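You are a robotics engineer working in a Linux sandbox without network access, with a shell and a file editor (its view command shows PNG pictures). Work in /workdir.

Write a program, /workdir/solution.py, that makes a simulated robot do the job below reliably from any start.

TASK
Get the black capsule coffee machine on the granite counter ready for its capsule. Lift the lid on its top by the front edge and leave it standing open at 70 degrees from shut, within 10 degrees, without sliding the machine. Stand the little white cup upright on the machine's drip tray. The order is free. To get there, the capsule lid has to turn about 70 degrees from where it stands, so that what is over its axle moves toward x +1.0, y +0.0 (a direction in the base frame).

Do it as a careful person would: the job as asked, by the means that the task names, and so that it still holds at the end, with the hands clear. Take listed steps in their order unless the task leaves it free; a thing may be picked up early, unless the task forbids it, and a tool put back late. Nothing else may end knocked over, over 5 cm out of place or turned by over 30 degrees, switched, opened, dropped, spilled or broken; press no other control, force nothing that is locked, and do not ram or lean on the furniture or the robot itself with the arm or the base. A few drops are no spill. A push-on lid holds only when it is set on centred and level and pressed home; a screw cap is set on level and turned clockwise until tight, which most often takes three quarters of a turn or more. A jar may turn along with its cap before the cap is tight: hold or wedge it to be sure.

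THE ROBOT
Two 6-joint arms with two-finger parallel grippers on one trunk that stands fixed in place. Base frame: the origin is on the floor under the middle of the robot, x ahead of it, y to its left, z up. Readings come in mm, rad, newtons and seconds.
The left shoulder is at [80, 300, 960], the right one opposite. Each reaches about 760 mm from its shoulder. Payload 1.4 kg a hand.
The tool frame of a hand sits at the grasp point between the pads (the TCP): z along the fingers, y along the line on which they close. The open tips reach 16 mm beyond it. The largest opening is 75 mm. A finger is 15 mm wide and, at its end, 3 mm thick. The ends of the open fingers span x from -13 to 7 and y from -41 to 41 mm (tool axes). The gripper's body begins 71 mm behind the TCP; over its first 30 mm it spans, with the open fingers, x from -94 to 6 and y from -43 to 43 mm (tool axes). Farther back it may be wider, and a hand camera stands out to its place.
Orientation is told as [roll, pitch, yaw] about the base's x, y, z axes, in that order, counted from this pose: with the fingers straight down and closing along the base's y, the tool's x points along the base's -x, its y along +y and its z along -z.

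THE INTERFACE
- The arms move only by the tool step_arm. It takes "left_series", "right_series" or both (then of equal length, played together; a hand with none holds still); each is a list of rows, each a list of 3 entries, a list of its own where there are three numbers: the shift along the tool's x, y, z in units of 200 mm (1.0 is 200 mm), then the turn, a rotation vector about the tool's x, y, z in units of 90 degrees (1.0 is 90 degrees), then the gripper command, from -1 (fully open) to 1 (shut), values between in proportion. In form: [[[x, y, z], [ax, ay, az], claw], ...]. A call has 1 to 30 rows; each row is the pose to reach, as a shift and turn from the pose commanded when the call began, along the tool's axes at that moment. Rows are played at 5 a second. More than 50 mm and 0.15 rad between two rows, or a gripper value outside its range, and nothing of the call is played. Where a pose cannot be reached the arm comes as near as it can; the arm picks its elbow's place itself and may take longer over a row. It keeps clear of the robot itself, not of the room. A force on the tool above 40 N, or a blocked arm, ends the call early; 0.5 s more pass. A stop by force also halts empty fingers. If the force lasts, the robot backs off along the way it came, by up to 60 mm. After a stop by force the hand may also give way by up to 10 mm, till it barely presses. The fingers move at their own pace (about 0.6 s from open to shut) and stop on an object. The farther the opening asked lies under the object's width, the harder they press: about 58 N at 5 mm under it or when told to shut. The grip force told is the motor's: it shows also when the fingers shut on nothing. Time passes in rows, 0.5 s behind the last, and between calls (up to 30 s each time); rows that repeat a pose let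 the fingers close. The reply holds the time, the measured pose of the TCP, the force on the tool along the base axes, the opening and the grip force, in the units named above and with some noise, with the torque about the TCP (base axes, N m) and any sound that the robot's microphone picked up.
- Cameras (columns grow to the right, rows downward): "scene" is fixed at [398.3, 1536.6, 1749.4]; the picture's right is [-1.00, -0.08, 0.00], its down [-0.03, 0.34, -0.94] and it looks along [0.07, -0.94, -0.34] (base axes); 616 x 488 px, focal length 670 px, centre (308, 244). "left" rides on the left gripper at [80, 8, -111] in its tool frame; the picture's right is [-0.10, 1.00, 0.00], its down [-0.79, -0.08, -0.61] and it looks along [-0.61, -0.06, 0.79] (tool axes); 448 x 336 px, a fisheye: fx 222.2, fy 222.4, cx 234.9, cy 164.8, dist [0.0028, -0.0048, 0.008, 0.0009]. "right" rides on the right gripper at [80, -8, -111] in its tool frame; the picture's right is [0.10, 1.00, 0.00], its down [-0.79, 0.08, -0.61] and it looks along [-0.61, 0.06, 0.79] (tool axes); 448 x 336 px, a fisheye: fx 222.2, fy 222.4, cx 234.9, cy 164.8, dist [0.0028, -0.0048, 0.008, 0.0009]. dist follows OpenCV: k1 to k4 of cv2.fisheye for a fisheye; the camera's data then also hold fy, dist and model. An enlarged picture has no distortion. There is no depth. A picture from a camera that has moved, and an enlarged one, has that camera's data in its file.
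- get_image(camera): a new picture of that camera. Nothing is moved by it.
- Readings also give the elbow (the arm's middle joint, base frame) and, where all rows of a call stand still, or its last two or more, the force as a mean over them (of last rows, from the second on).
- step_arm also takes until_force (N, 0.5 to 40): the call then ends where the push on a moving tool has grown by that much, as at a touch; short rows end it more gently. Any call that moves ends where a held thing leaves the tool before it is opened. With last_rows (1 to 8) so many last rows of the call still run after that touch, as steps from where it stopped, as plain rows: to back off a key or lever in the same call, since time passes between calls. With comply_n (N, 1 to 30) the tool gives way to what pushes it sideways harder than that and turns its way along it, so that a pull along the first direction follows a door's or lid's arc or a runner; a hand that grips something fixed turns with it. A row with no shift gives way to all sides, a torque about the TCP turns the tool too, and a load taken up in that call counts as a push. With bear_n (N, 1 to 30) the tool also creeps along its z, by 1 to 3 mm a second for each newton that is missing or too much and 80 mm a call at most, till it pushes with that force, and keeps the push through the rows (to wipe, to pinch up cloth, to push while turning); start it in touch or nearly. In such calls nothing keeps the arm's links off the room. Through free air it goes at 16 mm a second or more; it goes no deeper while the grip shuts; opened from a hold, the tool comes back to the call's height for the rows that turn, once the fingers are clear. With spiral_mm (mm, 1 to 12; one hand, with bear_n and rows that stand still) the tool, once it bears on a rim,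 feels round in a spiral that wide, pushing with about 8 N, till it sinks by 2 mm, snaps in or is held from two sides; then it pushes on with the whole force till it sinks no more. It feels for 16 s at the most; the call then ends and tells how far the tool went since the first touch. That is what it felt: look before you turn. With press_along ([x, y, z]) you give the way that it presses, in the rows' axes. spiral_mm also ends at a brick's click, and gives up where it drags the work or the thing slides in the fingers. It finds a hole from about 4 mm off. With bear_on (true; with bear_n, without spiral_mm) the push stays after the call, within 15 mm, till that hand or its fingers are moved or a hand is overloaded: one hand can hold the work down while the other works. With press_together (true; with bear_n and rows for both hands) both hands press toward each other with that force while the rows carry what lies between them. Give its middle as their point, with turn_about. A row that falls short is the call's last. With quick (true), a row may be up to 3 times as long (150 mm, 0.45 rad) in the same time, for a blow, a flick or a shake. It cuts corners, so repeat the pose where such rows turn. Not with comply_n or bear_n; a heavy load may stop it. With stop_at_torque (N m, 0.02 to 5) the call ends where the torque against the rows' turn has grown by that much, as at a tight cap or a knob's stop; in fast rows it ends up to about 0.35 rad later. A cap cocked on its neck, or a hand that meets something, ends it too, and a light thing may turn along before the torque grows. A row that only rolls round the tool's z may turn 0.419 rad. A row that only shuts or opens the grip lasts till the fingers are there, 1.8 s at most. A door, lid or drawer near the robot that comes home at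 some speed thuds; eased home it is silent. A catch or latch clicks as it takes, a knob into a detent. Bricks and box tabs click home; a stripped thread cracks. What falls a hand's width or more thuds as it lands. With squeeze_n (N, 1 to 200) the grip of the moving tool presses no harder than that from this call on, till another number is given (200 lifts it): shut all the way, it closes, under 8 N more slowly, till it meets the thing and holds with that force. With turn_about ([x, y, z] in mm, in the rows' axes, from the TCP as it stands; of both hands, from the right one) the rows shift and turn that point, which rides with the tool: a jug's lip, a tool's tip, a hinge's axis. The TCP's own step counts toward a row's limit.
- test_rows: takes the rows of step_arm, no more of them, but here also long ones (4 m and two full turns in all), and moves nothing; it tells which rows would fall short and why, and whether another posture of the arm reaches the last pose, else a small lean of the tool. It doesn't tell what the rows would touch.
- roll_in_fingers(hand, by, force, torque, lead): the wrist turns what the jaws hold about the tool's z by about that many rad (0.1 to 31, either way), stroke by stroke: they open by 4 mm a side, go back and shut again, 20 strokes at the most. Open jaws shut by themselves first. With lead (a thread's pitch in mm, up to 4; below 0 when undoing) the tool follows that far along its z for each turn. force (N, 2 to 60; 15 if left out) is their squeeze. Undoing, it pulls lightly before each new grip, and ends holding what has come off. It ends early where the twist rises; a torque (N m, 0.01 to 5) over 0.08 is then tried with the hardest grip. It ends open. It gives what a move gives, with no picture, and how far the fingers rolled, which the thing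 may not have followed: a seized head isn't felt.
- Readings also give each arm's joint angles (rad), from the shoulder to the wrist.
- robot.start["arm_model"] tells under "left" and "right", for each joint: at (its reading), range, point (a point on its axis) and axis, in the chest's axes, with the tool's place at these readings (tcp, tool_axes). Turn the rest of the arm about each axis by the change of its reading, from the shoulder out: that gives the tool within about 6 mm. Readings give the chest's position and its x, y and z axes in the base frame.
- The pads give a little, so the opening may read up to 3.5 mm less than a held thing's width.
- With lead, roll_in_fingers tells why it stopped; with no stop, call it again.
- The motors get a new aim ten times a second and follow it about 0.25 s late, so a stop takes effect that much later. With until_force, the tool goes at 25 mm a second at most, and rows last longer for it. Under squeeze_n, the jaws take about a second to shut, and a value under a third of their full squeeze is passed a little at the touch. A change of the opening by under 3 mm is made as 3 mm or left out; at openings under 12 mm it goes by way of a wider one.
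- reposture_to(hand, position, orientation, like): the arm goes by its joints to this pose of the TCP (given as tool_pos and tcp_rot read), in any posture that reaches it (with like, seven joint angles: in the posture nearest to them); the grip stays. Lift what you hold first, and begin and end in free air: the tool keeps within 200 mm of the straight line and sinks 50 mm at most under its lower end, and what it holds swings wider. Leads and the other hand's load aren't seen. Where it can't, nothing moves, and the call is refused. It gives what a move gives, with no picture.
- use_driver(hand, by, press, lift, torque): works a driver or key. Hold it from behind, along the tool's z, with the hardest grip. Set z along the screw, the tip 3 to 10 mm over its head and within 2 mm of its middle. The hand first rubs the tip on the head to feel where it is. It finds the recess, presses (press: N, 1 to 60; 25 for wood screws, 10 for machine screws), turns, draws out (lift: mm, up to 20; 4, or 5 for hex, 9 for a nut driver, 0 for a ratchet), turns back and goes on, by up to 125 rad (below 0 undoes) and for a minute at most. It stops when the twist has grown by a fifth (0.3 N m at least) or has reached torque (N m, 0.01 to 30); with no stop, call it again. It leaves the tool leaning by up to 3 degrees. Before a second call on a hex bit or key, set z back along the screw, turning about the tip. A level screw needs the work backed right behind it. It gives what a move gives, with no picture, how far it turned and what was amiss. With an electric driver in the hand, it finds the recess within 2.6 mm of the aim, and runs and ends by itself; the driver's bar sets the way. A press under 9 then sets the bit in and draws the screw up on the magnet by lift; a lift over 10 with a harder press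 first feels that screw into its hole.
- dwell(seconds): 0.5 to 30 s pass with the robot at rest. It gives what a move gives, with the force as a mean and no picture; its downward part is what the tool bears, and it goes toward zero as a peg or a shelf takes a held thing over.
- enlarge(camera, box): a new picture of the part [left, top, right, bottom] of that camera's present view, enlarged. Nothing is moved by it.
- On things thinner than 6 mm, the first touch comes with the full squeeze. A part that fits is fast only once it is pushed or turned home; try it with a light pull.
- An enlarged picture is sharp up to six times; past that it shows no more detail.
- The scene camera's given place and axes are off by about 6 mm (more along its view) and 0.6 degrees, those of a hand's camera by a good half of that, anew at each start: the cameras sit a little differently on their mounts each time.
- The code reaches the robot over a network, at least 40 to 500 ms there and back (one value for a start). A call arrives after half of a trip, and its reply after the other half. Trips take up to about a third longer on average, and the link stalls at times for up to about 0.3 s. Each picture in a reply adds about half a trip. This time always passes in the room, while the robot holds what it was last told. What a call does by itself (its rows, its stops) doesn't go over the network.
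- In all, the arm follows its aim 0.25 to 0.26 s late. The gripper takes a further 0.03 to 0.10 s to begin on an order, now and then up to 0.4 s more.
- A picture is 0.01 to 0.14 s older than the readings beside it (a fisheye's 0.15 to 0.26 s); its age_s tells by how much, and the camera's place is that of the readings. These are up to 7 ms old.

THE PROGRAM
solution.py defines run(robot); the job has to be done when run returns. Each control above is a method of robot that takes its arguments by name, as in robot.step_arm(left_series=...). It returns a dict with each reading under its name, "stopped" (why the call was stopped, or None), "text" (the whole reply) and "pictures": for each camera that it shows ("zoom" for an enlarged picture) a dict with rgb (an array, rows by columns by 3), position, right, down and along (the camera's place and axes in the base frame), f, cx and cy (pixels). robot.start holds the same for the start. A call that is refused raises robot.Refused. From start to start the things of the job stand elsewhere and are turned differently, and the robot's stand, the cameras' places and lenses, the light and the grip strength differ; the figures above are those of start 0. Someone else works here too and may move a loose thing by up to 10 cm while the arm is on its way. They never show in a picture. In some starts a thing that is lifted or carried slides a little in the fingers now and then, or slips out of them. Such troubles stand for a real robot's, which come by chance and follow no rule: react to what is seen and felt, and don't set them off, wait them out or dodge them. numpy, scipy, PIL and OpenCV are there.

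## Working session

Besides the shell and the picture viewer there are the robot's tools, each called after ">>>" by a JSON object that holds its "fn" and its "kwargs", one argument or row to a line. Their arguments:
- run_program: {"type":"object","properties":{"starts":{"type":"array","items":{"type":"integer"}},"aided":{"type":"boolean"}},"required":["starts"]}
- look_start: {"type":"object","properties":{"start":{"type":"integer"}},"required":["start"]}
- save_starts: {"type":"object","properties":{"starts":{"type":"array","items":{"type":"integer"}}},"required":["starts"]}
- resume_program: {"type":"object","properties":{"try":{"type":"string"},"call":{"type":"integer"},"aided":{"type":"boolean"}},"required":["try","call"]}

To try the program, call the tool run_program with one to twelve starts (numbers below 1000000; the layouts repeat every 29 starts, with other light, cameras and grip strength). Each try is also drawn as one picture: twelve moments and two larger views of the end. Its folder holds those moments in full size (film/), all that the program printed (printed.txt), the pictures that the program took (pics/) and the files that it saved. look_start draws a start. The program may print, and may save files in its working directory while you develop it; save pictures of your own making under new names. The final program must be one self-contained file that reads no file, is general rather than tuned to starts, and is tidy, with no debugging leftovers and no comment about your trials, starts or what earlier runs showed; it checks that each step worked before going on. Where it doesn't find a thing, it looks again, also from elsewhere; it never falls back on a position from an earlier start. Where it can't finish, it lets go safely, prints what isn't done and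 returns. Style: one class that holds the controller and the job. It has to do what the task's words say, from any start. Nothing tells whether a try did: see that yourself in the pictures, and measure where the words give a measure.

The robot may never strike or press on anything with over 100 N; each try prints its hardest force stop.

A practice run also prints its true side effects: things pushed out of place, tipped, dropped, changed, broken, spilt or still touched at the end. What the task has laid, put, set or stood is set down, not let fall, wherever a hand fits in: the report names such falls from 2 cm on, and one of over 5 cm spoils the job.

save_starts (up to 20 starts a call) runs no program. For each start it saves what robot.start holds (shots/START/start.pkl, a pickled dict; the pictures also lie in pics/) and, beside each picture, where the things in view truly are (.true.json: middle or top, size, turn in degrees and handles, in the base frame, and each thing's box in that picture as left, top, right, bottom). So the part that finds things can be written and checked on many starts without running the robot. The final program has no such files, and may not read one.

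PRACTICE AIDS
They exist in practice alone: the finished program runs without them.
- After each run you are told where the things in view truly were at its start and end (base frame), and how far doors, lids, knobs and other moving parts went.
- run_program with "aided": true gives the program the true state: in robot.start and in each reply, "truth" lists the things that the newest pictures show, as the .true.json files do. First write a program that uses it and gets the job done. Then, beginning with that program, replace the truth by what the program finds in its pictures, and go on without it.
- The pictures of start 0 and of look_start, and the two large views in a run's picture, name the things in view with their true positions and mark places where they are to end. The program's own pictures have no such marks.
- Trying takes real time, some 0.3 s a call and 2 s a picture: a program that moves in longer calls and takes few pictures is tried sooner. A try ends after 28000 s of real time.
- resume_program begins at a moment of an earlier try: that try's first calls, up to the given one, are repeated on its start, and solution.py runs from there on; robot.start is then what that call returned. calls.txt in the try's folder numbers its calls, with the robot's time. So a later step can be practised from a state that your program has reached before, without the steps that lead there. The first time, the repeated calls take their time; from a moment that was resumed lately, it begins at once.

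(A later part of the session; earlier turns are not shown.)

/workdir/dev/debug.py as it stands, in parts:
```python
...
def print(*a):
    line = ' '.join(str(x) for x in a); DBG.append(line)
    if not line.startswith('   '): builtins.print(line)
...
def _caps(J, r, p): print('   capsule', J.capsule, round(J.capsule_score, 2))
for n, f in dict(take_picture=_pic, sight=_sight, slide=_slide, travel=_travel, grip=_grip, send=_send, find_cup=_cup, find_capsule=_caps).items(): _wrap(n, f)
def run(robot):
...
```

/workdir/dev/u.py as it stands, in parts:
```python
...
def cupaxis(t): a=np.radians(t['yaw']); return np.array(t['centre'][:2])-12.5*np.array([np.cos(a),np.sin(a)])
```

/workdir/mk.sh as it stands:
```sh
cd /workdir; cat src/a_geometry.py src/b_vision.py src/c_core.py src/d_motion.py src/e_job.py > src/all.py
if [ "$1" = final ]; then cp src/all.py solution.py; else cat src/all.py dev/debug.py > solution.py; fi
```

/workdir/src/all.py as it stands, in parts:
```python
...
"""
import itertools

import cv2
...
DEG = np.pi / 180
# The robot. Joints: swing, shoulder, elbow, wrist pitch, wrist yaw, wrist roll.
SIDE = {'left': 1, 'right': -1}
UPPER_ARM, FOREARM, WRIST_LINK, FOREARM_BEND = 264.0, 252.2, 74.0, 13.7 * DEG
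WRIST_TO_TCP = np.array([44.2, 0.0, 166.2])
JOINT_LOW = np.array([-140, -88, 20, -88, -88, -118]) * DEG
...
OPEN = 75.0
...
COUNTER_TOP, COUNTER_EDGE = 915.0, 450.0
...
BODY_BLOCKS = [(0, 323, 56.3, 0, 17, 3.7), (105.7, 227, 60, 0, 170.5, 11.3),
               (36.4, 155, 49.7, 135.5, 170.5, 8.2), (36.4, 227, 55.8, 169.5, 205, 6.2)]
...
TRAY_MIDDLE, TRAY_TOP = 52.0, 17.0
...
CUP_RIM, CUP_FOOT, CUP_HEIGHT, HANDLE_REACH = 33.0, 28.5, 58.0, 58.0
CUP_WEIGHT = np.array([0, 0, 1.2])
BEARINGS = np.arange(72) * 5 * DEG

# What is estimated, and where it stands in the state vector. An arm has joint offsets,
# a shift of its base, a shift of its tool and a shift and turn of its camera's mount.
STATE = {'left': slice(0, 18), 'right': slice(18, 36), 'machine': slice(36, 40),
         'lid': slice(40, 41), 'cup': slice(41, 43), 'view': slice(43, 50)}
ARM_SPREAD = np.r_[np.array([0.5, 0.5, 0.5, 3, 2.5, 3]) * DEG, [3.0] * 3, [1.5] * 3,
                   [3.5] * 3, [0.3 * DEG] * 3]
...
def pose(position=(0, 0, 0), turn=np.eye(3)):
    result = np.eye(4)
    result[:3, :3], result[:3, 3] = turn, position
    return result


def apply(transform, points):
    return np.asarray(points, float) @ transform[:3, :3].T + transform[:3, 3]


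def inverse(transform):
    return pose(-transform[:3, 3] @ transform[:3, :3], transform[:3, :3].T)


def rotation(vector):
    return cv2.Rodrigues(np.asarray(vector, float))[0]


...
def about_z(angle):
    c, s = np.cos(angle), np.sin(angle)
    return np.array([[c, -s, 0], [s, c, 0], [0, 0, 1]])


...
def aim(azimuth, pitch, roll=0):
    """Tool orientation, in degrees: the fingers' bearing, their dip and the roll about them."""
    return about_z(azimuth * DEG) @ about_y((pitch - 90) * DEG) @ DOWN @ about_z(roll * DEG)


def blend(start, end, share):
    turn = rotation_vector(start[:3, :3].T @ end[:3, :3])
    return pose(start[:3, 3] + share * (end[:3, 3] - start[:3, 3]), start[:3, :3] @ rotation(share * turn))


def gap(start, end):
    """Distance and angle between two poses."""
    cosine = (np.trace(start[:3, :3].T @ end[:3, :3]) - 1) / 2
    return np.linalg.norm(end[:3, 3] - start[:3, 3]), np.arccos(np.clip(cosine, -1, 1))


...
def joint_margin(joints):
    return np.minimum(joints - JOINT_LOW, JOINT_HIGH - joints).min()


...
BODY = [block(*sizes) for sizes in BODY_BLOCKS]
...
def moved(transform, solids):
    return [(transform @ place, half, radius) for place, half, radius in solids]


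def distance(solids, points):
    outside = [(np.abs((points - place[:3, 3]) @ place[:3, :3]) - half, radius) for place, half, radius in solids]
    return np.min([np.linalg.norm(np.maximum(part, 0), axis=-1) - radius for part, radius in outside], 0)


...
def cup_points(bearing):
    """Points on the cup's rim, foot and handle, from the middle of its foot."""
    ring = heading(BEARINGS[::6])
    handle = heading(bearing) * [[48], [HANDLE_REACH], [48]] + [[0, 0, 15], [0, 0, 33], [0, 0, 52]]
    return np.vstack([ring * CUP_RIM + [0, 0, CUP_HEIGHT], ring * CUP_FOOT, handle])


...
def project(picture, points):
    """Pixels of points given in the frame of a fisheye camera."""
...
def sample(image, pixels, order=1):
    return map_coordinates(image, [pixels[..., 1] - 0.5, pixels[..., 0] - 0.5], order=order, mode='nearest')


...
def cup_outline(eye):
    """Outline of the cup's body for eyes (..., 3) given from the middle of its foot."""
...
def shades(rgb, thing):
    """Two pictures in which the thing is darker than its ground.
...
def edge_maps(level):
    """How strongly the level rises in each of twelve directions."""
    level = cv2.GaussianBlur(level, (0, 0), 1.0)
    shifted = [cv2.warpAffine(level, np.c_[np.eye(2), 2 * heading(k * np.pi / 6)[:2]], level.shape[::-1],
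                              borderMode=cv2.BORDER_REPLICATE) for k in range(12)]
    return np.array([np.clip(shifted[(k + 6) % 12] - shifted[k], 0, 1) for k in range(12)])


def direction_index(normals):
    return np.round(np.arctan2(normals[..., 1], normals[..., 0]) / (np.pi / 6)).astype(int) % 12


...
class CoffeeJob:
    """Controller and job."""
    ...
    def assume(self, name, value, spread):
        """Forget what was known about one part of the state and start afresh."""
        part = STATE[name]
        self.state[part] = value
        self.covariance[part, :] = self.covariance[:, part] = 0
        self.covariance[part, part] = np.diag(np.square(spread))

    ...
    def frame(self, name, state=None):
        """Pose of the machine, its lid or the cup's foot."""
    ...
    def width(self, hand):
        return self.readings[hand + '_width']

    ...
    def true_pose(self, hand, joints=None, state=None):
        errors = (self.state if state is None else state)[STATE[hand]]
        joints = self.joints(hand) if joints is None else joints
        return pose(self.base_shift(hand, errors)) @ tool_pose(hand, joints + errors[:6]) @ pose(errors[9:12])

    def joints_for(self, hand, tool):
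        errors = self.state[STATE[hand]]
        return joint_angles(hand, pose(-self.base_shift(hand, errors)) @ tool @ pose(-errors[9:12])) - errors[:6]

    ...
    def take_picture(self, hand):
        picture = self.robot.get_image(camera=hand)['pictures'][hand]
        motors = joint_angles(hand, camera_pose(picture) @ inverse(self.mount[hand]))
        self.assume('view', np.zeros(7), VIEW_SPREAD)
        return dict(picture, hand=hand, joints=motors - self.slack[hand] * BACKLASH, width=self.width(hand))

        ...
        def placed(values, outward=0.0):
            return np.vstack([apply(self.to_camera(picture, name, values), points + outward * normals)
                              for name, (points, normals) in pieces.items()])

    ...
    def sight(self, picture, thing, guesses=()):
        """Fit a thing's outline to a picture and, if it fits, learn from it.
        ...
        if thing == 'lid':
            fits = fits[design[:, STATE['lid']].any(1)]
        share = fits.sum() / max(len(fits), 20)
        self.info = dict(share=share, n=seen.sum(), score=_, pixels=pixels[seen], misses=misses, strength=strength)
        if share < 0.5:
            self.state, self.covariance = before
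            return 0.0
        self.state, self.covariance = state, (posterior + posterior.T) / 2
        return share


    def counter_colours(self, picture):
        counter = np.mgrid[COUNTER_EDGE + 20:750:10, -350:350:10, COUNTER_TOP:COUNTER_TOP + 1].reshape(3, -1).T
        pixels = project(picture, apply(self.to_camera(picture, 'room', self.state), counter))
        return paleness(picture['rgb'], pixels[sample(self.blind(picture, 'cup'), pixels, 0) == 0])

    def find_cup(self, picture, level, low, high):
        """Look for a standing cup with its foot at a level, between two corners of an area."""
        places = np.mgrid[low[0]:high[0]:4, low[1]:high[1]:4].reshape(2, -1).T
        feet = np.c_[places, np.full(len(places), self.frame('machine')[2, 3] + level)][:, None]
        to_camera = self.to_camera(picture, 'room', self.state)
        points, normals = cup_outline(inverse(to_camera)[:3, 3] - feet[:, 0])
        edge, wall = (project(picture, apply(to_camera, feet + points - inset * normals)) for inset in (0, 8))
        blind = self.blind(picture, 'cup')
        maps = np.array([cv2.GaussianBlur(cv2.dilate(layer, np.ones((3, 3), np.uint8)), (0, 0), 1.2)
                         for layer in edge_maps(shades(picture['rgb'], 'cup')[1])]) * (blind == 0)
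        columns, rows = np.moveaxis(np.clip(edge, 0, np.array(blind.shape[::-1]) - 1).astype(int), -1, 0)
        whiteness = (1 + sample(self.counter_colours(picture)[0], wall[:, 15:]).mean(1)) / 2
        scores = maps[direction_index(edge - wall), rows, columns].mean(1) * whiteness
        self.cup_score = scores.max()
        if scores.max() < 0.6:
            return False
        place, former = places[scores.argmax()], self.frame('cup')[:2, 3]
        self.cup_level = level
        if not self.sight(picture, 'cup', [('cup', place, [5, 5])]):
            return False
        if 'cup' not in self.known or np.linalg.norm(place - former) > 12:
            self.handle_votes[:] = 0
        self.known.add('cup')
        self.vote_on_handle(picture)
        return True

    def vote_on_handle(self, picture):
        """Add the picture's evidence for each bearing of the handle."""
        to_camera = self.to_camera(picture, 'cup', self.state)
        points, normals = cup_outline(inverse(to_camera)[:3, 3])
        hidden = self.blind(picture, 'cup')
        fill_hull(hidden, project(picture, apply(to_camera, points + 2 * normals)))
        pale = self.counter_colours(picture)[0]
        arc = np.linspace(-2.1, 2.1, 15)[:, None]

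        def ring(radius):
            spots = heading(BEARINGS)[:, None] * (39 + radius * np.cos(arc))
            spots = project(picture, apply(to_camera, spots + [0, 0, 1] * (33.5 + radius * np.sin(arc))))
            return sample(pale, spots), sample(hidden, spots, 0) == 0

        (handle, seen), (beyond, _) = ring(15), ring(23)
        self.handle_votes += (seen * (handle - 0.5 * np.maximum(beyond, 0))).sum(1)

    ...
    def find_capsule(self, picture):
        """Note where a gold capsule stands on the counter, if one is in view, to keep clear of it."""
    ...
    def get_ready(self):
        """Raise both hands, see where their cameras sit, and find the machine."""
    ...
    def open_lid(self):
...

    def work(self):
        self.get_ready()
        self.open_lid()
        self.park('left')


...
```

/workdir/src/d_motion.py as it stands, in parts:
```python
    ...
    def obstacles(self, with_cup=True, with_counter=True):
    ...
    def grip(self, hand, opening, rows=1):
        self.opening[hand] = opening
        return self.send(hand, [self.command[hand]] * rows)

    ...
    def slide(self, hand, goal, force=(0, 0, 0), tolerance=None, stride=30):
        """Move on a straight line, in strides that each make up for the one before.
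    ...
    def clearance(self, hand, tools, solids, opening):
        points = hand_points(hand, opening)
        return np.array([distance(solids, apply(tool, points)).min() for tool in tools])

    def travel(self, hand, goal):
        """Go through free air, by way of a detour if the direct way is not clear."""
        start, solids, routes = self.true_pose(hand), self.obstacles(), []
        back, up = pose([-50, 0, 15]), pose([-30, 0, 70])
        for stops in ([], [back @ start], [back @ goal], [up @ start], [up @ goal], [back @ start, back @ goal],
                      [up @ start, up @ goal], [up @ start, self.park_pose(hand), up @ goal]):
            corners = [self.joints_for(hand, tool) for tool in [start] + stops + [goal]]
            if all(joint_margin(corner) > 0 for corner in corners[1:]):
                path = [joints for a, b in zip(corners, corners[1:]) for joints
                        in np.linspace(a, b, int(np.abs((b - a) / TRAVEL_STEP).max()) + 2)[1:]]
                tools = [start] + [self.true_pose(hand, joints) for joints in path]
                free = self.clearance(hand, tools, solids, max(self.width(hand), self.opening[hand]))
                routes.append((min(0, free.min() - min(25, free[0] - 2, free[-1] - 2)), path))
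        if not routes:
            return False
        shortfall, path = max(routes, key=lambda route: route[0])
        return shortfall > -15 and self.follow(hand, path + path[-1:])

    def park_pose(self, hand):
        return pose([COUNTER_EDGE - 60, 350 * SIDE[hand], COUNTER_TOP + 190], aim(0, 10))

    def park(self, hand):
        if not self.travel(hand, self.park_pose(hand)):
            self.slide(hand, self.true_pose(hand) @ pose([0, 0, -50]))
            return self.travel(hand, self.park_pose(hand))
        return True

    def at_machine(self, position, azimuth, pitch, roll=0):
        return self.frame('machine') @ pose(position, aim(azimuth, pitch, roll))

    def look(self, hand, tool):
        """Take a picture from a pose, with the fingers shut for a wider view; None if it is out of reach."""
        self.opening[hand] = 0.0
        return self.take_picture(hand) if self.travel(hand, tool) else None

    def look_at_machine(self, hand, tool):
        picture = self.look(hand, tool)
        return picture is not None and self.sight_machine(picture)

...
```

```bash
cd /workdir; python - <<'E'
p='src/c_core.py'; s=open(p).read()
a=s.index("    def find_cup(self"); b=s.index("    def vote_on_handle")
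s=s[:a]+'''    def standing_places(self):
        """Grid of the places where a cup's foot can stand: on the counter or on the tray."""
        machine = self.frame('machine')
        feet = np.mgrid[COUNTER_EDGE + 10:800:4, -480:560:4, :1].reshape(3, -1).T + [0, 0, machine[2, 3]]
        x, y, _ = apply(inverse(machine), feet).T
        on_tray = (x > 0) & (x < BODY_BLOCKS[1][0] - 20) & (np.abs(y) < BODY_BLOCKS[0][2])
        feet[on_tray, 2] += TRAY_TOP
        return feet[on_tray | (distance(moved(machine, BODY), feet) > 15)]

    def find_cup(self, picture):
        """Look for the standing cup all over a picture; if it is there, learn its place and its handle's."""
        feet = self.standing_places()[:, None]
        to_camera = self.to_camera(picture, 'room', self.state)
        points, normals = cup_outline(inverse(to_camera)[:3, 3] - feet[:, 0])
        edge, wall = (project(picture, apply(to_camera, feet + points - inset * normals)) for inset in (0, 8))
        blind = self.blind(picture, 'cup')
        maps = np.array([cv2.GaussianBlur(cv2.dilate(layer, np.ones((3, 3), np.uint8)), (0, 0), 1.2)
                         for layer in edge_maps(shades(picture['rgb'], 'cup')[1])]) * (blind == 0)
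        columns, rows = np.moveaxis(np.clip(edge, 0, np.array(blind.shape[::-1]) - 1).astype(int), -1, 0)
        whiteness = (1 + sample(self.counter_colours(picture)[0], wall[:, 15:]).mean(1)) / 2
        scores = maps[direction_index(edge - wall), rows, columns].mean(1) * whiteness
        self.cup_score = scores.max()
        if scores.max() < 0.5:
            return False
        foot, former, former_level = feet[scores.argmax(), 0], self.frame('cup')[:3, 3], self.cup_level
        self.cup_level = foot[2] - self.frame('machine')[2, 3]
        if not self.sight(picture, 'cup', [('cup', foot[:2], [5, 5])]):
            self.cup_level = former_level
            return False
        if 'cup' not in self.known or np.linalg.norm(self.frame('cup')[:3, 3] - former) > 12:
            self.handle_votes[:] = 0
        self.known.add('cup')
        self.vote_on_handle(picture)
        return True

'''+s[b:]
s=s.replace("        return share\n\n\n","        return share\n\n")
open(p,'w').write(s)

p='src/d_motion.py'; s=open(p).read()
a=s.index("    def travel(self"); 
s=s[:a]+'''    def room(self, hand, tools, solids, opening):
        """Least margin that the poses leave: to the solids in mm, or to a joint's limit in degrees."""
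        joints = min(joint_margin(self.joints_for(hand, tool)) for tool in tools) / DEG
        return joints if joints < 0 else min(joints, self.clearance(hand, tools, solids, opening).min())

'''+s[a:]
a=s.index("    def park(self"); b=s.index("    def at_machine")
s=s[:a]+'''    def park(self, hand):
        goal = self.park_pose(hand)
        if gap(self.true_pose(hand), goal)[0] > 30 and not self.travel(hand, goal):
            self.slide(hand, self.true_pose(hand) @ pose([0, 0, -50]))
            self.travel(hand, goal)

'''+s[b:]
s=s.replace('''        self.opening[hand] = 0.0
        return self.take_picture(hand) if self.travel(hand, tool) else None
''','''        if self.room(hand, [tool], self.obstacles(), 0) < 5:
            return None
        self.park(OTHER[hand])
        self.opening[hand] = 0.0
        return self.take_picture(hand) if self.travel(hand, tool) else None
''')
open(p,'w').write(s)

p='src/a_geometry.py'; s=open(p).read()
s=s.replace("SIDE = {'left': 1, 'right': -1}\n","SIDE = {'left': 1, 'right': -1}\nOTHER = {'left': 'right', 'right': 'left'}\n")
s=s.replace("import itertools\n","import functools\nimport itertools\nfrom collections import namedtuple\n")
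s=s.replace("CUP_WEIGHT = ","CUP_TAPER = np.arctan2(CUP_RIM - CUP_FOOT, CUP_HEIGHT)\nCUP_WEIGHT = ")
s=s.replace("BEARINGS = np.arange(72) * 5 * DEG\n","""BEARINGS = np.arange(72) * 5 * DEG
CARRY_HEIGHT = 14.0

# A hold on the cup: the tool's pose from the cup's foot, its pose before and after,
# the opening that it comes with and the range of widths that shows the cup is held.
Hold = namedtuple('Hold', 'hand azimuth grasp entry opening widths')
""")
s+='''

def side_hold(hand, azimuth):
    """Both fingers on the outside, nearly level: low enough to go in under the machine's head."""
    grasp = pose(turn=about_z(azimuth * DEG)) @ pose([-5, 0, 42], aim(0, 12))
    return Hold(hand, azimuth, grasp, grasp @ pose([0, 0, -62]), OPEN, (54, 70))


def rim_hold(hand, azimuth, pitch, side):
    """The left or right wall pinched from above: steep enough to reach far over the counter."""
    turn = pose(turn=about_z(azimuth * DEG))
    grasp = pose([-1.5, 28 * side, CUP_HEIGHT - 5], rotation([-side * CUP_TAPER, 0, 0]) @ aim(0, pitch))
    return Hold(hand, azimuth, turn @ grasp, turn @ pose([-12, 0, 42]) @ grasp, 34, (1.5, 15))


def angle_between(first, second):
    return np.abs((first - second + 180) % 360 - 180)
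'''
open(p,'w').write(s)

p='src/e_job.py'; s=open(p).read()
a=s.index("    def work(self):")
s=s[:a].rstrip()+"\n"
open(p,'w').write(s)
open('src/f_cup.py','w').write('''
    # ---- The job: the cup

    def easy_azimuth(self, hand, point):
        """Bearing of a point from the hand's shoulder, in degrees."""
        return np.arctan2(point[1] - 300 * SIDE[hand], point[0] - 60) / DEG

    def look_for_cup(self, hand, point, azimuth):
        """Look down on a point of the counter or the tray; True if the cup is seen from there."""
        for back, up in ((100, 150), (150, 165)):
            picture = self.look(hand, pose(point + about_z(azimuth * DEG) @ [-back, 0, up], aim(azimuth, 50)))
            if picture is not None:
                self.sight(picture, 'machine')
                self.find_capsule(picture)
                return self.find_cup(picture)
        return False

    def locate_cup(self):
        """Find the cup, and look from further sides until it is plain where its handle points."""
        tray = apply(self.frame('machine'), [TRAY_MIDDLE, 0, 0])
        points = [self.frame('cup')[:3, 3]] if 'cup' in self.known else []
        points += [tray + [x, y, 0] for x, y in ((-30, -260), (60, -180), (0, -400), (0, 0), (0, 200), (100, -300))]
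        for point in points:
            hand = 'right' if point[1] < tray[1] - 70 else 'left'
            if self.look_for_cup(hand, point, self.easy_azimuth(hand, point)):
                break
        else:
            raise RuntimeError('the cup was not seen standing anywhere')
        for turn in (-25, 25, -45, 45, 0):
            if self.cup_on_tray() or self.handle()[1] > 10:
                break
            foot = self.frame('cup')[:3, 3]
            self.look_for_cup(hand, foot, self.easy_azimuth(hand, foot) + turn)

    def cup_on_tray(self):
        x, y, _ = apply(inverse(self.frame('machine')), self.frame('cup')[:3, 3])
        return self.cup_level > 0 and abs(x - TRAY_MIDDLE) < 17 and abs(y) < 15

    def passable(self, hold, stations, handle, margin):
        """Whether a hand can take the cup at the first station, carry it by the others and let go."""
        solids = self.obstacles(with_cup=False)
        ends = [station @ tool for station in (stations[0], stations[-1]) for tool in (hold.grasp, hold.entry)]
        if self.room(hold.hand, ends, solids, hold.opening) < margin:
            return False
        cups = [blend(a, b, share) for a, b in zip(stations[1:], stations[2:-1]) for share in np.linspace(0, 1, 7)]
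        points = np.vstack([apply(cup, cup_points(handle * DEG)) for cup in cups])
        free = distance(self.obstacles(with_cup=False, with_counter=False), points).reshape(len(cups), -1).min(1)
        return (free.min() > min(margin - 3, free[0] - 1, free[-1] - 1) and
                self.room(hold.hand, [cup @ hold.grasp for cup in cups], solids, hold.widths[1]) > margin)

    def plan_placing(self, start, handle, margin):
        """Hold and stations that bring the cup from a place straight onto the tray, if there are any."""
        machine, up = self.frame('machine'), pose([0, 0, CARRY_HEIGHT])
        facing = self.state[STATE['machine']][3] / DEG
        beside = np.clip(apply(inverse(machine), start[:3, 3])[1], -130, 130)
        options = []
        for hand, azimuth, slant in itertools.product(SIDE, range(-45, 46, 5), (0, 10, 20)):
            off = angle_between(handle, azimuth)
            slack = max(55 - off, off - 157)
            if slack > margin / 2:
                cost = 25 * (hand == 'right') + slant - min(slack, 25)
                options.append((cost + abs(azimuth + 12 * SIDE[hand]) / 2, hand, azimuth, -slant * SIDE[hand]))
        for _, hand, azimuth, slant in sorted(options):
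            turn = about_z((slant - azimuth) * DEG)
            reach = apply(pose(turn=turn), cup_points(handle * DEG))[:, 0].max()
            x = min(TRAY_MIDDLE - 4, BODY_BLOCKS[1][0] - 6 - reach)
            way = [[x - 12, beside, TRAY_TOP + CARRY_HEIGHT], [x - 8, 0, TRAY_TOP + CARRY_HEIGHT + 2],
                   [x, 0, TRAY_TOP + CARRY_HEIGHT - 4], [x, 0, TRAY_TOP]]
            stations = [start, up @ start] + [machine @ pose(point, turn) for point in way]
            hold = side_hold(hand, azimuth)
            if abs(slant + facing) < 45 and self.passable(hold, stations, handle, margin):
                return hold, stations
        return None

    def plan_fetching(self, start, handle, margin):
        """Hold and stations that bring the cup to the counter's front, turned so that it can be placed."""
        foot, machine, up = start[:3, 3], self.frame('machine')[:3, 3], pose([0, 0, CARRY_HEIGHT])
        spots = [np.array([COUNTER_EDGE + 72, machine[1] + y, machine[2]]) for y in (-140, -180, -220, -270, 150)]
        solids = self.obstacles(with_cup=False)

        @functools.cache
        def reachable(point, *hold):
            hold = rim_hold(*hold)
            tools = [pose(point) @ hold.grasp, pose(point) @ hold.entry]
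            return self.room(hold.hand, tools, solids, hold.opening) > margin

        @functools.cache
        def placeable(point, bearing):
            return self.plan_placing(pose(point), bearing, margin) is not None

        options = []
        for hand, side, pitch, spot in itertools.product(SIDE, (1, -1), (42, 37, 32, 27), spots):
            easy = self.easy_azimuth(hand, foot), self.easy_azimuth(hand, spot)
            for pick, drop in itertools.product(range(-70, 81, 10), repeat=2):
                final = handle + drop - pick
                error = min(angle_between(final, -10) - 15, angle_between(final, 170))
                slack = angle_between(handle, pick + 90 * side)
                if error < 25 and slack > 45 + margin:
                    cost = (abs(pick - easy[0]) + abs(drop - easy[1])) / 3 + max(error, 0) + 2 * (42 - pitch)
                    cost += np.linalg.norm(spot - foot) / 15 + abs(spot[1] - machine[1]) / 10 - min(slack, 90) / 3
                    options.append((cost, hand, side, pitch, tuple(spot), pick, drop))
        for _, hand, side, pitch, spot, pick, drop in sorted(options):
            if reachable(tuple(foot), hand, pick, pitch, side) and reachable(spot, hand, drop, pitch, side):
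                hold, end = rim_hold(hand, pick, pitch, side), pose(spot, about_z((drop - pick) * DEG))
                stations = [start, up @ start, up @ end, end]
                if placeable(spot, handle + drop - pick) and self.passable(hold, stations, handle, margin):
                    return hold, stations
        return None

    def plan_move(self):
        start, handle = self.frame('cup'), self.handle()[0] / DEG
        for margin in (12, 7, 3):
            plan = self.plan_placing(start, handle, margin) or self.plan_fetching(start, handle, margin)
            if plan:
                return plan
        raise RuntimeError('there is no room to take hold of the cup')

    def holds_cup(self, hold):
        return hold.widths[0] < self.width(hold.hand) < hold.widths[1]

    def move_cup(self, hold, stations):
        """Take the cup, carry it low by the stations, set it down at the last one and draw back."""
        hand, start = hold.hand, stations[0]
        self.opening[hand] = hold.opening
        if not self.travel(hand, start @ hold.entry):
            return
        self.slide(hand, start @ blend(hold.entry, hold.grasp, 0.3), tolerance=2)
        grasp = hold.grasp
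        if self.slide(hand, start @ hold.grasp, tolerance=2.5, stride=15) < 6:
            self.grip(hand, 0, rows=5)
            grasp = inverse(start) @ self.true_pose(hand)
            for station in stations[1:-1]:
                if not self.holds_cup(hold) or self.slide(hand, station @ grasp, CUP_WEIGHT, tolerance=4) > 12:
                    break
            if self.holds_cup(hold):
                self.set_down(hand, grasp)
            self.grip(hand, hold.opening, rows=4)
        foot = self.true_pose(hand) @ inverse(grasp)
        self.slide(hand, foot @ hold.entry, stride=15)
        self.assume('cup', foot[:2, 3], [10, 10])
        self.handle_votes[:] = 0

    def set_down(self, hand, grasp):
        """Lower the held cup until it stands on what is beneath it."""
        foot = self.true_pose(hand) @ inverse(grasp)
        places = self.standing_places()
        level = places[np.linalg.norm(places[:, :2] - foot[:2, 3], axis=1).argmin(), 2]
        upright = about_z(np.arctan2(foot[1, 0], foot[0, 0]))
        self.slide(hand, pose([*foot[:2, 3], level + 3], upright) @ grasp, CUP_WEIGHT, tolerance=3)
        self.slide(hand, pose([*foot[:2, 3], level - 3], upright) @ grasp, [0, 0, -0.5])

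    def place_cup(self):
        for _ in range(10):
            self.locate_cup()
            if self.cup_on_tray():
                return
            hold, stations = self.plan_move()
            if stations[-1][2, 3] > self.frame('machine')[2, 3] + 5:
                self.look_at_machine(hold.hand, self.at_machine([-80, 0, 130], -10 * SIDE[hold.hand], 35))
            if self.look_for_cup(hold.hand, stations[0][:3, 3], hold.azimuth) and self.handle()[1] > 6:
                plan = self.plan_move()
                if plan[0].hand == hold.hand:
                    self.move_cup(*plan)
        raise RuntimeError('the cup did not come to stand on the tray')

    def work(self):
        self.get_ready()
        self.open_lid()
        self.place_cup()
        for hand in SIDE:
            self.park(hand)


def run(robot):
    CoffeeJob(robot).work()
''')
p='dev/debug.py'; s=open(p).read()
s=s.replace("for n, f in dict(take_picture","""def _plan(J, r):
    hold, st = r
    print('   PLAN', hold.hand, 'az', hold.azimuth, 'open', hold.opening, 'grasp', hold.grasp[:3, 3], 'pitch', round(np.degrees(np.arcsin(-hold.grasp[2, 2]))), 'from', st[0][:3, 3], 'to', st[-1][:3, 3], 'turn', round(np.degrees(np.arctan2(st[-1][1, 0], st[-1][0, 0]))), 'handle', np.array(J.handle()) / [DEG, 1])
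for n, f in dict(plan_move=_plan, take_picture""")
open(p,'w').write(s)
E
sed -i 's#src/e_job.py >#src/e_job.py src/f_cup.py >#' mk.sh; sh mk.sh; python -c "import solution"
cat > dev/p1.py <<'E'
# offline planner test over the true layouts
import sys,json,pickle,time,glob,numpy as np
sys.path.insert(0,'/workdir/src'); sys.path.insert(0,'/workdir/dev')
from all import *
from u import cupaxis
class R: pass
for s in range(29):
    r=R(); r.start=pickle.load(open(f'/workdir/shots/{s}/start.pkl','rb'))
    T={}
    for f in glob.glob(f'/workdir/shots/{s}/**/*.true.json',recursive=True):
        d=json.load(open(f)); d=d if isinstance(d,list) else d.get('things',d)
        for t in d: T[t['name']]=t
    J=CoffeeJob(r); y0=T['capsule coffee machine']['centre'][1]
    J.assume('machine',[505,y0,915,0],[1]*4); J.assume('lid',70*DEG,[.01]); J.known|={'machine','cup'}; J.capsule=np.array([670,y0-300])
    c=T['espresso cup']; p=cupaxis(c); h=c['yaw']; out=[]
    for k in range(3):
        J.assume('cup',p,[1,1]); J.handle_votes=np.cos(BEARINGS-h*DEG)*100
        t=time.time(); start=J.frame('cup'); hh=J.handle()[0]/DEG
        for m in (12,7,3):
            plan=J.plan_placing(start,hh,m) or J.plan_fetching(start,hh,m)
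            if plan: break
        if not plan: out.append('NONE'); break
        hold,st=plan; turn=np.degrees(np.arctan2(st[-1][1,0],st[-1][0,0])); h+=turn; p=st[-1][:2,3]
        out.append(f"{'B' if hold.opening>50 else 'A'} m{m} {hold.hand[0]} az{hold.azimuth} p{np.degrees(np.arcsin(-hold.grasp[2,2])):.0f} turn{turn:.0f} to({p[0]:.0f},{p[1]-y0:.0f}) h{(h+180)%360-180:.0f} {time.time()-t:.1f}s")
        if hold.opening>50: break
    a=cupaxis(c); print(s,y0,f"({a[0]:.0f},{a[1]-y0:.0f}) h{c['yaw']:.0f}",' | '.join(out))
E
python dev/p1.py
```

```text
0 100.0 (522,-313) h-179 B m12 l az-5 p12 turn5 to(553,0) h-174 0.0s
1 100.0 (537,-127) h-93 A m12 r az30 p42 turn50 to(522,-140) h-43 0.1s | B m12 l az-15 p12 turn15 to(553,0) h-28 0.0s
2 100.0 (514,-296) h-130 B m12 r az40 p12 turn-40 to(553,0) h-170 0.0s
3 100.0 (561,-176) h-92 A m12 r az-10 p42 turn70 to(522,-140) h-22 0.1s | B m12 l az-10 p12 turn10 to(548,0) h-12 0.0s
4 100.0 (593,-140) h-58 A m12 l az-40 p42 turn30 to(522,-140) h-28 0.2s | B m12 l az-10 p12 turn10 to(550,0) h-18 0.0s
5 100.0 (547,-279) h-87 A m12 r az-30 p42 turn60 to(522,-140) h-27 0.1s | B m12 l az-10 p12 turn10 to(549,0) h-17 0.0s
6 200.0 (512,-279) h-37 B m12 l az-10 p12 turn10 to(552,0) h-27 0.0s
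7 200.0 (504,-268) h-43 B m12 l az-15 p12 turn15 to(553,0) h-28 0.0s
8 100.0 (517,-137) h138 B m12 l az-40 p12 turn40 to(553,0) h178 0.0s
9 100.0 (557,-165) h159 B m12 l az-5 p12 turn5 to(553,0) h164 0.0s
10 100.0 (536,-146) h-156 B m12 l az25 p12 turn-25 to(553,0) h179 0.0s
11 100.0 (517,-298) h131 B m12 l az-40 p12 turn40 to(553,0) h171 0.0s
12 100.0 (519,-294) h100 A m12 r az-40 p42 turn70 to(522,-140) h170 0.1s | B m12 l az-10 p12 turn10 to(553,0) h-180 0.0s
13 100.0 (565,-182) h142 A m12 r az0 p42 turn30 to(522,-140) h172 0.1s | B m12 l az-10 p12 turn10 to(553,0) h-178 0.0s
14 100.0 (515,-353) h6 B m12 l az-20 p12 turn20 to(552,0) h26 0.0s
15 100.0 (589,-170) h-96 A m12 r az0 p42 turn70 to(522,-140) h-26 0.1s | B m12 l az-10 p12 turn10 to(549,0) h-16 0.0s
16 100.0 (551,-202) h-104 A m12 r az-10 p42 turn80 to(522,-140) h-24 0.1s | B m12 l az-10 p12 turn10 to(549,0) h-14 0.0s
17 200.0 (575,-353) h-43 A m12 r az20 p42 turn20 to(522,-140) h-23 0.2s | B m12 l az-10 p12 turn10 to(549,0) h-13 0.0s
18 150.0 (537,-319) h-178 B m12 l az0 p12 turn0 to(553,0) h-178 0.0s
19 200.0 (531,-381) h-142 A m12 r az40 p42 turn-50 to(522,-140) h168 0.1s | B m12 l az-10 p12 turn10 to(553,0) h178 0.0s
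20 150.0 (500,-357) h-82 B m12 l az-45 p12 turn45 to(553,0) h-37 0.0s
21 100.0 (662,-204) h-52 A m12 r az30 p42 turn30 to(522,-140) h-22 0.2s | B m12 l az-10 p12 turn10 to(548,0) h-12 0.0s
22 200.0 (506,-358) h-16 B m12 l az-10 p12 turn10 to(547,0) h-6 0.0s
23 100.0 (553,-145) h-40 B m12 l az-10 p12 turn10 to(553,0) h-30 0.0s
24 100.0 (612,-172) h33 A m12 r az30 p42 turn-30 to(522,-140) h3 0.2s | B m12 l az-10 p12 turn10 to(549,0) h13 0.0s
25 150.0 (539,-342) h-136 A m12 r az50 p42 turn-50 to(522,-140) h174 0.1s | B m12 l az-5 p12 turn5 to(553,0) h179 0.0s
26 200.0 (527,-395) h-26 B m12 l az-10 p12 turn10 to(549,0) h-16 0.0s
27 100.0 (652,-143) h146 A m12 r az10 p37 turn20 to(522,-140) h166 0.1s | B m12 l az-15 p12 turn15 to(553,0) h-179 0.0s
28 100.0 (520,-336) h3 B m12 l az-15 p12 turn15 to(550,0) h18 0.0s
```

>>> {"fn": "run_program", "kwargs": {
  "starts": [0,1,2,27]
}}

```text
start 0: the program crashed; ended at 264 s after 121 calls; force stops 0; side effects: none; picture: runs/027_start0/film.png
truly, at the start (base frame, mm): capsule lid middle [608.0, 100.0, 1139.0], turned to -0.0 degrees (shut 0.0, open 75.0); espresso cup middle [510.0, -213.0, 944.0], turned -179.0 degrees; coffee machine drip tray top [557.0, 100.0, 932.0], turned -90.0 degrees; detergent drawer middle [545.0, -315.0, 795.0], slid to 0.0 (shut 0.0, open 150.0); washer program dial middle [476.0, -492.0, 805.0], turned to -0.0 degrees (shut 0.0, open 310.0); mild roast capsule middle [670.0, -200.0, 928.0], turned 0.0 degrees; washer hot wash button middle [484.0, -602.0, 772.0], slid to -0.0 (shut 0.0, open 2.0); capsule coffee machine middle [667.0, 100.0, 1017.0], turned -90.0 degrees; washer fast spin button middle [484.0, -650.0, 772.0], slid to -0.0 (shut 0.0, open 2.0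); utensil drawer middle [694.0, 25.0, 784.0], slid to 0.0 (shut 0.0, open 440.0); washer extra rinse button middle [484.0, -698.0, 772.0], slid to -0.0 (shut 0.0, open 2.0); water tank middle [780.0, 100.0, 1012.0], turned -90.0 degrees
truly, at the end (base frame, mm): capsule lid middle [652.0, 100.0, 1182.0], turned to 67.0 degrees (shut 0.0, open 75.0); espresso cup middle [510.0, -213.0, 944.0], turned -179.0 degrees; coffee machine drip tray top [557.0, 100.0, 932.0], turned -90.0 degrees; espresso button middle [541.0, 136.0, 1102.0], slid to -0.0 (shut 0.0, open 2.0); long coffee button middle [541.0, 64.0, 1102.0], slid to -0.0 (shut 0.0, open 2.0); capsule coffee machine middle [667.0, 100.0, 1017.0], turned -90.0 degrees; washer program dial middle [476.0, -492.0, 805.0], turned to -0.0 degrees (shut 0.0, open 310.0); detergent drawer middle [545.0, -315.0, 795.0], slid to 0.0 (shut 0.0, open 150.0); water tank middle [780.0, 100.0, 1012.0], turned -90.0 degrees; mild roast capsule middle [670.0, -200.0, 928.0], turned 0.0 degrees; utensil drawer middle [694.0, 25.0, 784.0], slid to 0.0 (shut 0.0, open 440.0); washer hot wash button middle [484.0, -602.0, 772.0], slid to -0.0 (shut 0.0, open 2.0); coffee machine cord middle [854.0, 21.0, 949.0]
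truly, parts that move: capsule lid turns from 0 (shut) to 75 (open) degrees: -0 at the start, -0 to 67 on the way, 67 at the end; detergent drawer slides from 0 (shut) to 150 (open) mm: 0 at the start, 0 to 0 on the way, 0 at the end; washer program dial turns from 0 (shut) to 310 (open) degrees: -0 at the start, -0 to -0 on the way, -0 at the end; washer hot wash button slides from 0 (shut) to 2 (open) mm: -0 at the start, -0 to -0 on the way, -0 at the end; washer fast spin button slides from 0 (shut) to 2 (open) mm: -0 at the start, -0 to -0 on the way, -0 at the end; utensil drawer slides from 0 (shut) to 440 (open) mm: 0 at the start, 0 to 0 on the way, 0 at the end; washer extra rinse button slides from 0 (shut) to 2 (open) mm: -0 at the start, -0 to -0 on the way, -0 at the end; espresso button slides from 0 (shut) to 2 (open) mm: -0 at the start, -0 to -0 on the way, -0 at the end
The lid stands at 24 degrees.
The lid stands at 68 degrees.
Traceback (most recent call last):
  File "solution.py", line 1084, in run
    try: J.work()
         ~~~~~~^^
  File "solution.py", line 1037, in work
    self.place_cup()
    ~~~~~~~~~~~~~~^^
  File "solution.py", line 1032, in place_cup
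    raise RuntimeError('the cup did not come to stand on the tray')
RuntimeError: the cup did not come to stand on the tray

start 1: the program crashed; ended at 357 s after 154 calls; force stops 0; side effects: none; picture: runs/027_start1/film.png
truly, at the start (base frame, mm): capsule lid middle [608.0, 100.0, 1139.0], turned to -0.0 degrees (shut 0.0, open 75.0); espresso cup middle [536.0, -39.0, 944.0], turned -93.0 degrees; coffee machine drip tray top [557.0, 100.0, 932.0], turned -90.0 degrees; detergent drawer middle [545.0, -315.0, 795.0], slid to 0.0 (shut 0.0, open 150.0); washer program dial middle [476.0, -492.0, 805.0], turned to -0.0 degrees (shut 0.0, open 310.0); washer hot wash button middle [484.0, -602.0, 772.0], slid to -0.0 (shut 0.0, open 2.0); capsule coffee machine middle [667.0, 100.0, 1017.0], turned -90.0 degrees; washer fast spin button middle [484.0, -650.0, 772.0], slid to -0.0 (shut 0.0, open 2.0); utensil drawer middle [694.0, 25.0, 784.0], slid to 0.0 (shut 0.0, open 440.0); washer extra rinse button middle [484.0, -698.0, 772.0], slid to -0.0 (shut 0.0, open 2.0); water tank middle [780.0, 100.0, 1012.0], turned -90.0 degrees
truly, at the end (base frame, mm): capsule lid middle [656.0, 100.0, 1182.0], turned to 70.9 degrees (shut 0.0, open 75.0); espresso cup middle [561.0, -115.0, 944.0], turned -45.0 degrees; coffee machine drip tray top [557.0, 100.0, 932.0], turned -90.0 degrees; long coffee button middle [541.0, 64.0, 1102.0], slid to -0.0 (shut 0.0, open 2.0); espresso button middle [541.0, 136.0, 1102.0], slid to -0.0 (shut 0.0, open 2.0); capsule coffee machine middle [667.0, 100.0, 1017.0], turned -90.0 degrees; washer program dial middle [476.0, -492.0, 805.0], turned to -0.0 degrees (shut 0.0, open 310.0); detergent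 drawer middle [545.0, -315.0, 795.0], slid to 0.0 (shut 0.0, open 150.0); water tank middle [780.0, 100.0, 1012.0], turned -90.0 degrees; mild roast capsule middle [670.0, -200.0, 928.0], turned 0.0 degrees; utensil drawer middle [694.0, 25.0, 784.0], slid to 0.0 (shut 0.0, open 440.0); washer hot wash button middle [484.0, -602.0, 772.0], slid to -0.0 (shut 0.0, open 2.0); coffee machine cord middle [854.0, 21.0, 949.0]
truly, parts that move: capsule lid turns from 0 (shut) to 75 (open) degrees: -0 at the start, -0 to 70.9 on the way, 70.9 at the end; detergent drawer slides from 0 (shut) to 150 (open) mm: 0 at the start, 0 to 0 on the way, 0 at the end; washer program dial turns from 0 (shut) to 310 (open) degrees: -0 at the start, -0 to -0 on the way, -0 at the end; washer hot wash button slides from 0 (shut) to 2 (open) mm: -0 at the start, -0 to -0 on the way, -0 at the end; washer fast spin button slides from 0 (shut) to 2 (open) mm: -0 at the start, -0 to -0 on the way, -0 at the end; utensil drawer slides from 0 (shut) to 440 (open) mm: 0 at the start, 0 to 0 on the way, 0 at the end; washer extra rinse button slides from 0 (shut) to 2 (open) mm: -0 at the start, -0 to -0 on the way, -0 at the end; espresso button slides from 0 (shut) to 2 (open) mm: -0 at the start, -0 to -0 on the way, -0 at the end
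The lid stands at 25 degrees.
The lid stands at 72 degrees.
Traceback (most recent call last):
  File "solution.py", line 1084, in run
    try: J.work()
         ~~~~~~^^
  File "solution.py", line 1037, in work
    self.place_cup()
    ~~~~~~~~~~~~~~^^
  File "solution.py", line 1032, in place_cup
    raise RuntimeError('the cup did not come to stand on the tray')
RuntimeError: the cup did not come to stand on the tray

start 2: the program ran to its end; ended at 169 s after 96 calls; force stops 0; side effects: none; picture: runs/027_start2/film.png
truly, at the start (base frame, mm): capsule lid middle [608.0, 100.0, 1139.0], turned to -0.0 degrees (shut 0.0, open 75.0); espresso cup middle [506.0, -206.0, 944.0], turned -130.0 degrees; coffee machine drip tray top [557.0, 100.0, 932.0], turned -90.0 degrees; detergent drawer middle [545.0, -315.0, 795.0], slid to 0.0 (shut 0.0, open 150.0); washer program dial middle [476.0, -492.0, 805.0], turned to -0.0 degrees (shut 0.0, open 310.0); long coffee button middle [541.0, 64.0, 1102.0], slid to -0.0 (shut 0.0, open 2.0); capsule coffee machine middle [667.0, 100.0, 1017.0], turned -90.0 degrees; washer hot wash button middle [484.0, -602.0, 772.0], slid to -0.0 (shut 0.0, open 2.0); mild roast capsule middle [670.0, -200.0, 928.0], turned 0.0 degrees; washer fast spin button middle [484.0, -650.0, 772.0], slid to -0.0 (shut 0.0, open 2.0); utensil drawer middle [694.0, 25.0, 784.0], slid to 0.0 (shut 0.0, open 440.0); water tank middle [780.0, 100.0, 1012.0], turned -90.0 degrees; washer extra rinse button middle [484.0, -698.0, 772.0], slid to -0.0 (shut 0.0, open 2.0)
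truly, at the end (base frame, mm): capsule lid middle [654.0, 100.0, 1182.0], turned to 68.9 degrees (shut 0.0, open 75.0); espresso cup middle [542.0, 97.0, 960.0], turned -169.0 degrees; coffee machine drip tray top [557.0, 100.0, 932.0], turned -90.0 degrees; espresso button middle [541.0, 135.0, 1102.0], slid to -0.0 (shut 0.0, open 2.0); long coffee button middle [541.0, 63.0, 1102.0], slid to -0.0 (shut 0.0, open 2.0); washer program dial middle [476.0, -492.0, 805.0], turned to -0.0 degrees (shut 0.0, open 310.0); detergent drawer middle [545.0, -315.0, 795.0], slid to 0.0 (shut 0.0, open 150.0); mild roast capsule middle [670.0, -200.0, 928.0], turned 0.0 degrees; capsule coffee machine middle [667.0, 100.0, 1017.0], turned -90.0 degrees
truly, parts that move: capsule lid turns from 0 (shut) to 75 (open) degrees: -0 at the start, -0 to 68.9 on the way, 68.9 at the end; detergent drawer slides from 0 (shut) to 150 (open) mm: 0 at the start, 0 to 0 on the way, 0 at the end; washer program dial turns from 0 (shut) to 310 (open) degrees: -0 at the start, -0 to -0 on the way, -0 at the end; long coffee button slides from 0 (shut) to 2 (open) mm: -0 at the start, -0 to -0 on the way, -0 at the end; washer hot wash button slides from 0 (shut) to 2 (open) mm: -0 at the start, -0 to -0 on the way, -0 at the end; washer fast spin button slides from 0 (shut) to 2 (open) mm: -0 at the start, -0 to -0 on the way, -0 at the end; utensil drawer slides from 0 (shut) to 440 (open) mm: 0 at the start, 0 to 0 on the way, 0 at the end; washer extra rinse button slides from 0 (shut) to 2 (open) mm: -0 at the start, -0 to -0 on the way, -0 at the end
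The lid stands at 24 degrees.
The lid stands at 69 degrees.

start 27: the program ran to its end; ended at 206 s after 116 calls; force stops 0; side effects: none; picture: runs/027_start27/film.png
truly, at the start (base frame, mm): capsule lid middle [608.0, 100.0, 1139.0], turned to -0.0 degrees (shut 0.0, open 75.0); espresso cup middle [642.0, -36.0, 944.0], turned 146.0 degrees; coffee machine drip tray top [557.0, 100.0, 932.0], turned -90.0 degrees; detergent drawer middle [545.0, -315.0, 795.0], slid to 0.0 (shut 0.0, open 150.0); washer program dial middle [476.0, -492.0, 805.0], turned to -0.0 degrees (shut 0.0, open 310.0); mild roast capsule middle [670.0, -200.0, 928.0], turned 0.0 degrees; washer hot wash button middle [484.0, -602.0, 772.0], slid to -0.0 (shut 0.0, open 2.0); capsule coffee machine middle [667.0, 100.0, 1017.0], turned -90.0 degrees; washer fast spin button middle [484.0, -650.0, 772.0], slid to -0.0 (shut 0.0, open 2.0); utensil drawer middle [694.0, 25.0, 784.0], slid to 0.0 (shut 0.0, open 440.0); washer extra rinse button middle [484.0, -698.0, 772.0], slid to -0.0 (shut 0.0, open 2.0); water tank middle [780.0, 100.0, 1012.0], turned -90.0 degrees
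truly, at the end (base frame, mm): capsule lid middle [657.0, 100.0, 1182.0], turned to 71.5 degrees (shut 0.0, open 75.0); espresso cup middle [542.0, 105.0, 960.0], turned 159.0 degrees; coffee machine drip tray top [557.0, 100.0, 932.0], turned -90.0 degrees; espresso button middle [541.0, 136.0, 1102.0], slid to -0.0 (shut 0.0, open 2.0); long coffee button middle [541.0, 64.0, 1102.0], slid to -0.0 (shut 0.0, open 2.0); washer program dial middle [476.0, -492.0, 805.0], turned to -0.0 degrees (shut 0.0, open 310.0); detergent drawer middle [545.0, -315.0, 795.0], slid to 0.0 (shut 0.0, open 150.0); mild roast capsule middle [670.0, -200.0, 928.0], turned 0.0 degrees; capsule coffee machine middle [667.0, 100.0, 1017.0], turned -90.0 degrees
truly, parts that move: capsule lid turns from 0 (shut) to 75 (open) degrees: -0 at the start, -0 to 71.6 on the way, 71.5 at the end; detergent drawer slides from 0 (shut) to 150 (open) mm: 0 at the start, 0 to 0 on the way, 0 at the end; washer program dial turns from 0 (shut) to 310 (open) degrees: -0 at the start, -0 to -0 on the way, -0 at the end; washer hot wash button slides from 0 (shut) to 2 (open) mm: -0 at the start, -0 to -0 on the way, -0 at the end; washer fast spin button slides from 0 (shut) to 2 (open) mm: -0 at the start, -0 to -0 on the way, -0 at the end; utensil drawer slides from 0 (shut) to 440 (open) mm: 0 at the start, 0 to 0 on the way, 0 at the end; washer extra rinse button slides from 0 (shut) to 2 (open) mm: -0 at the start, -0 to -0 on the way, -0 at the end; espresso button slides from 0 (shut) to 2 (open) mm: -0 at the start, -0 to -0 on the way, -0 at the end
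The lid stands at 27 degrees.
The lid stands at 72 degrees.
```

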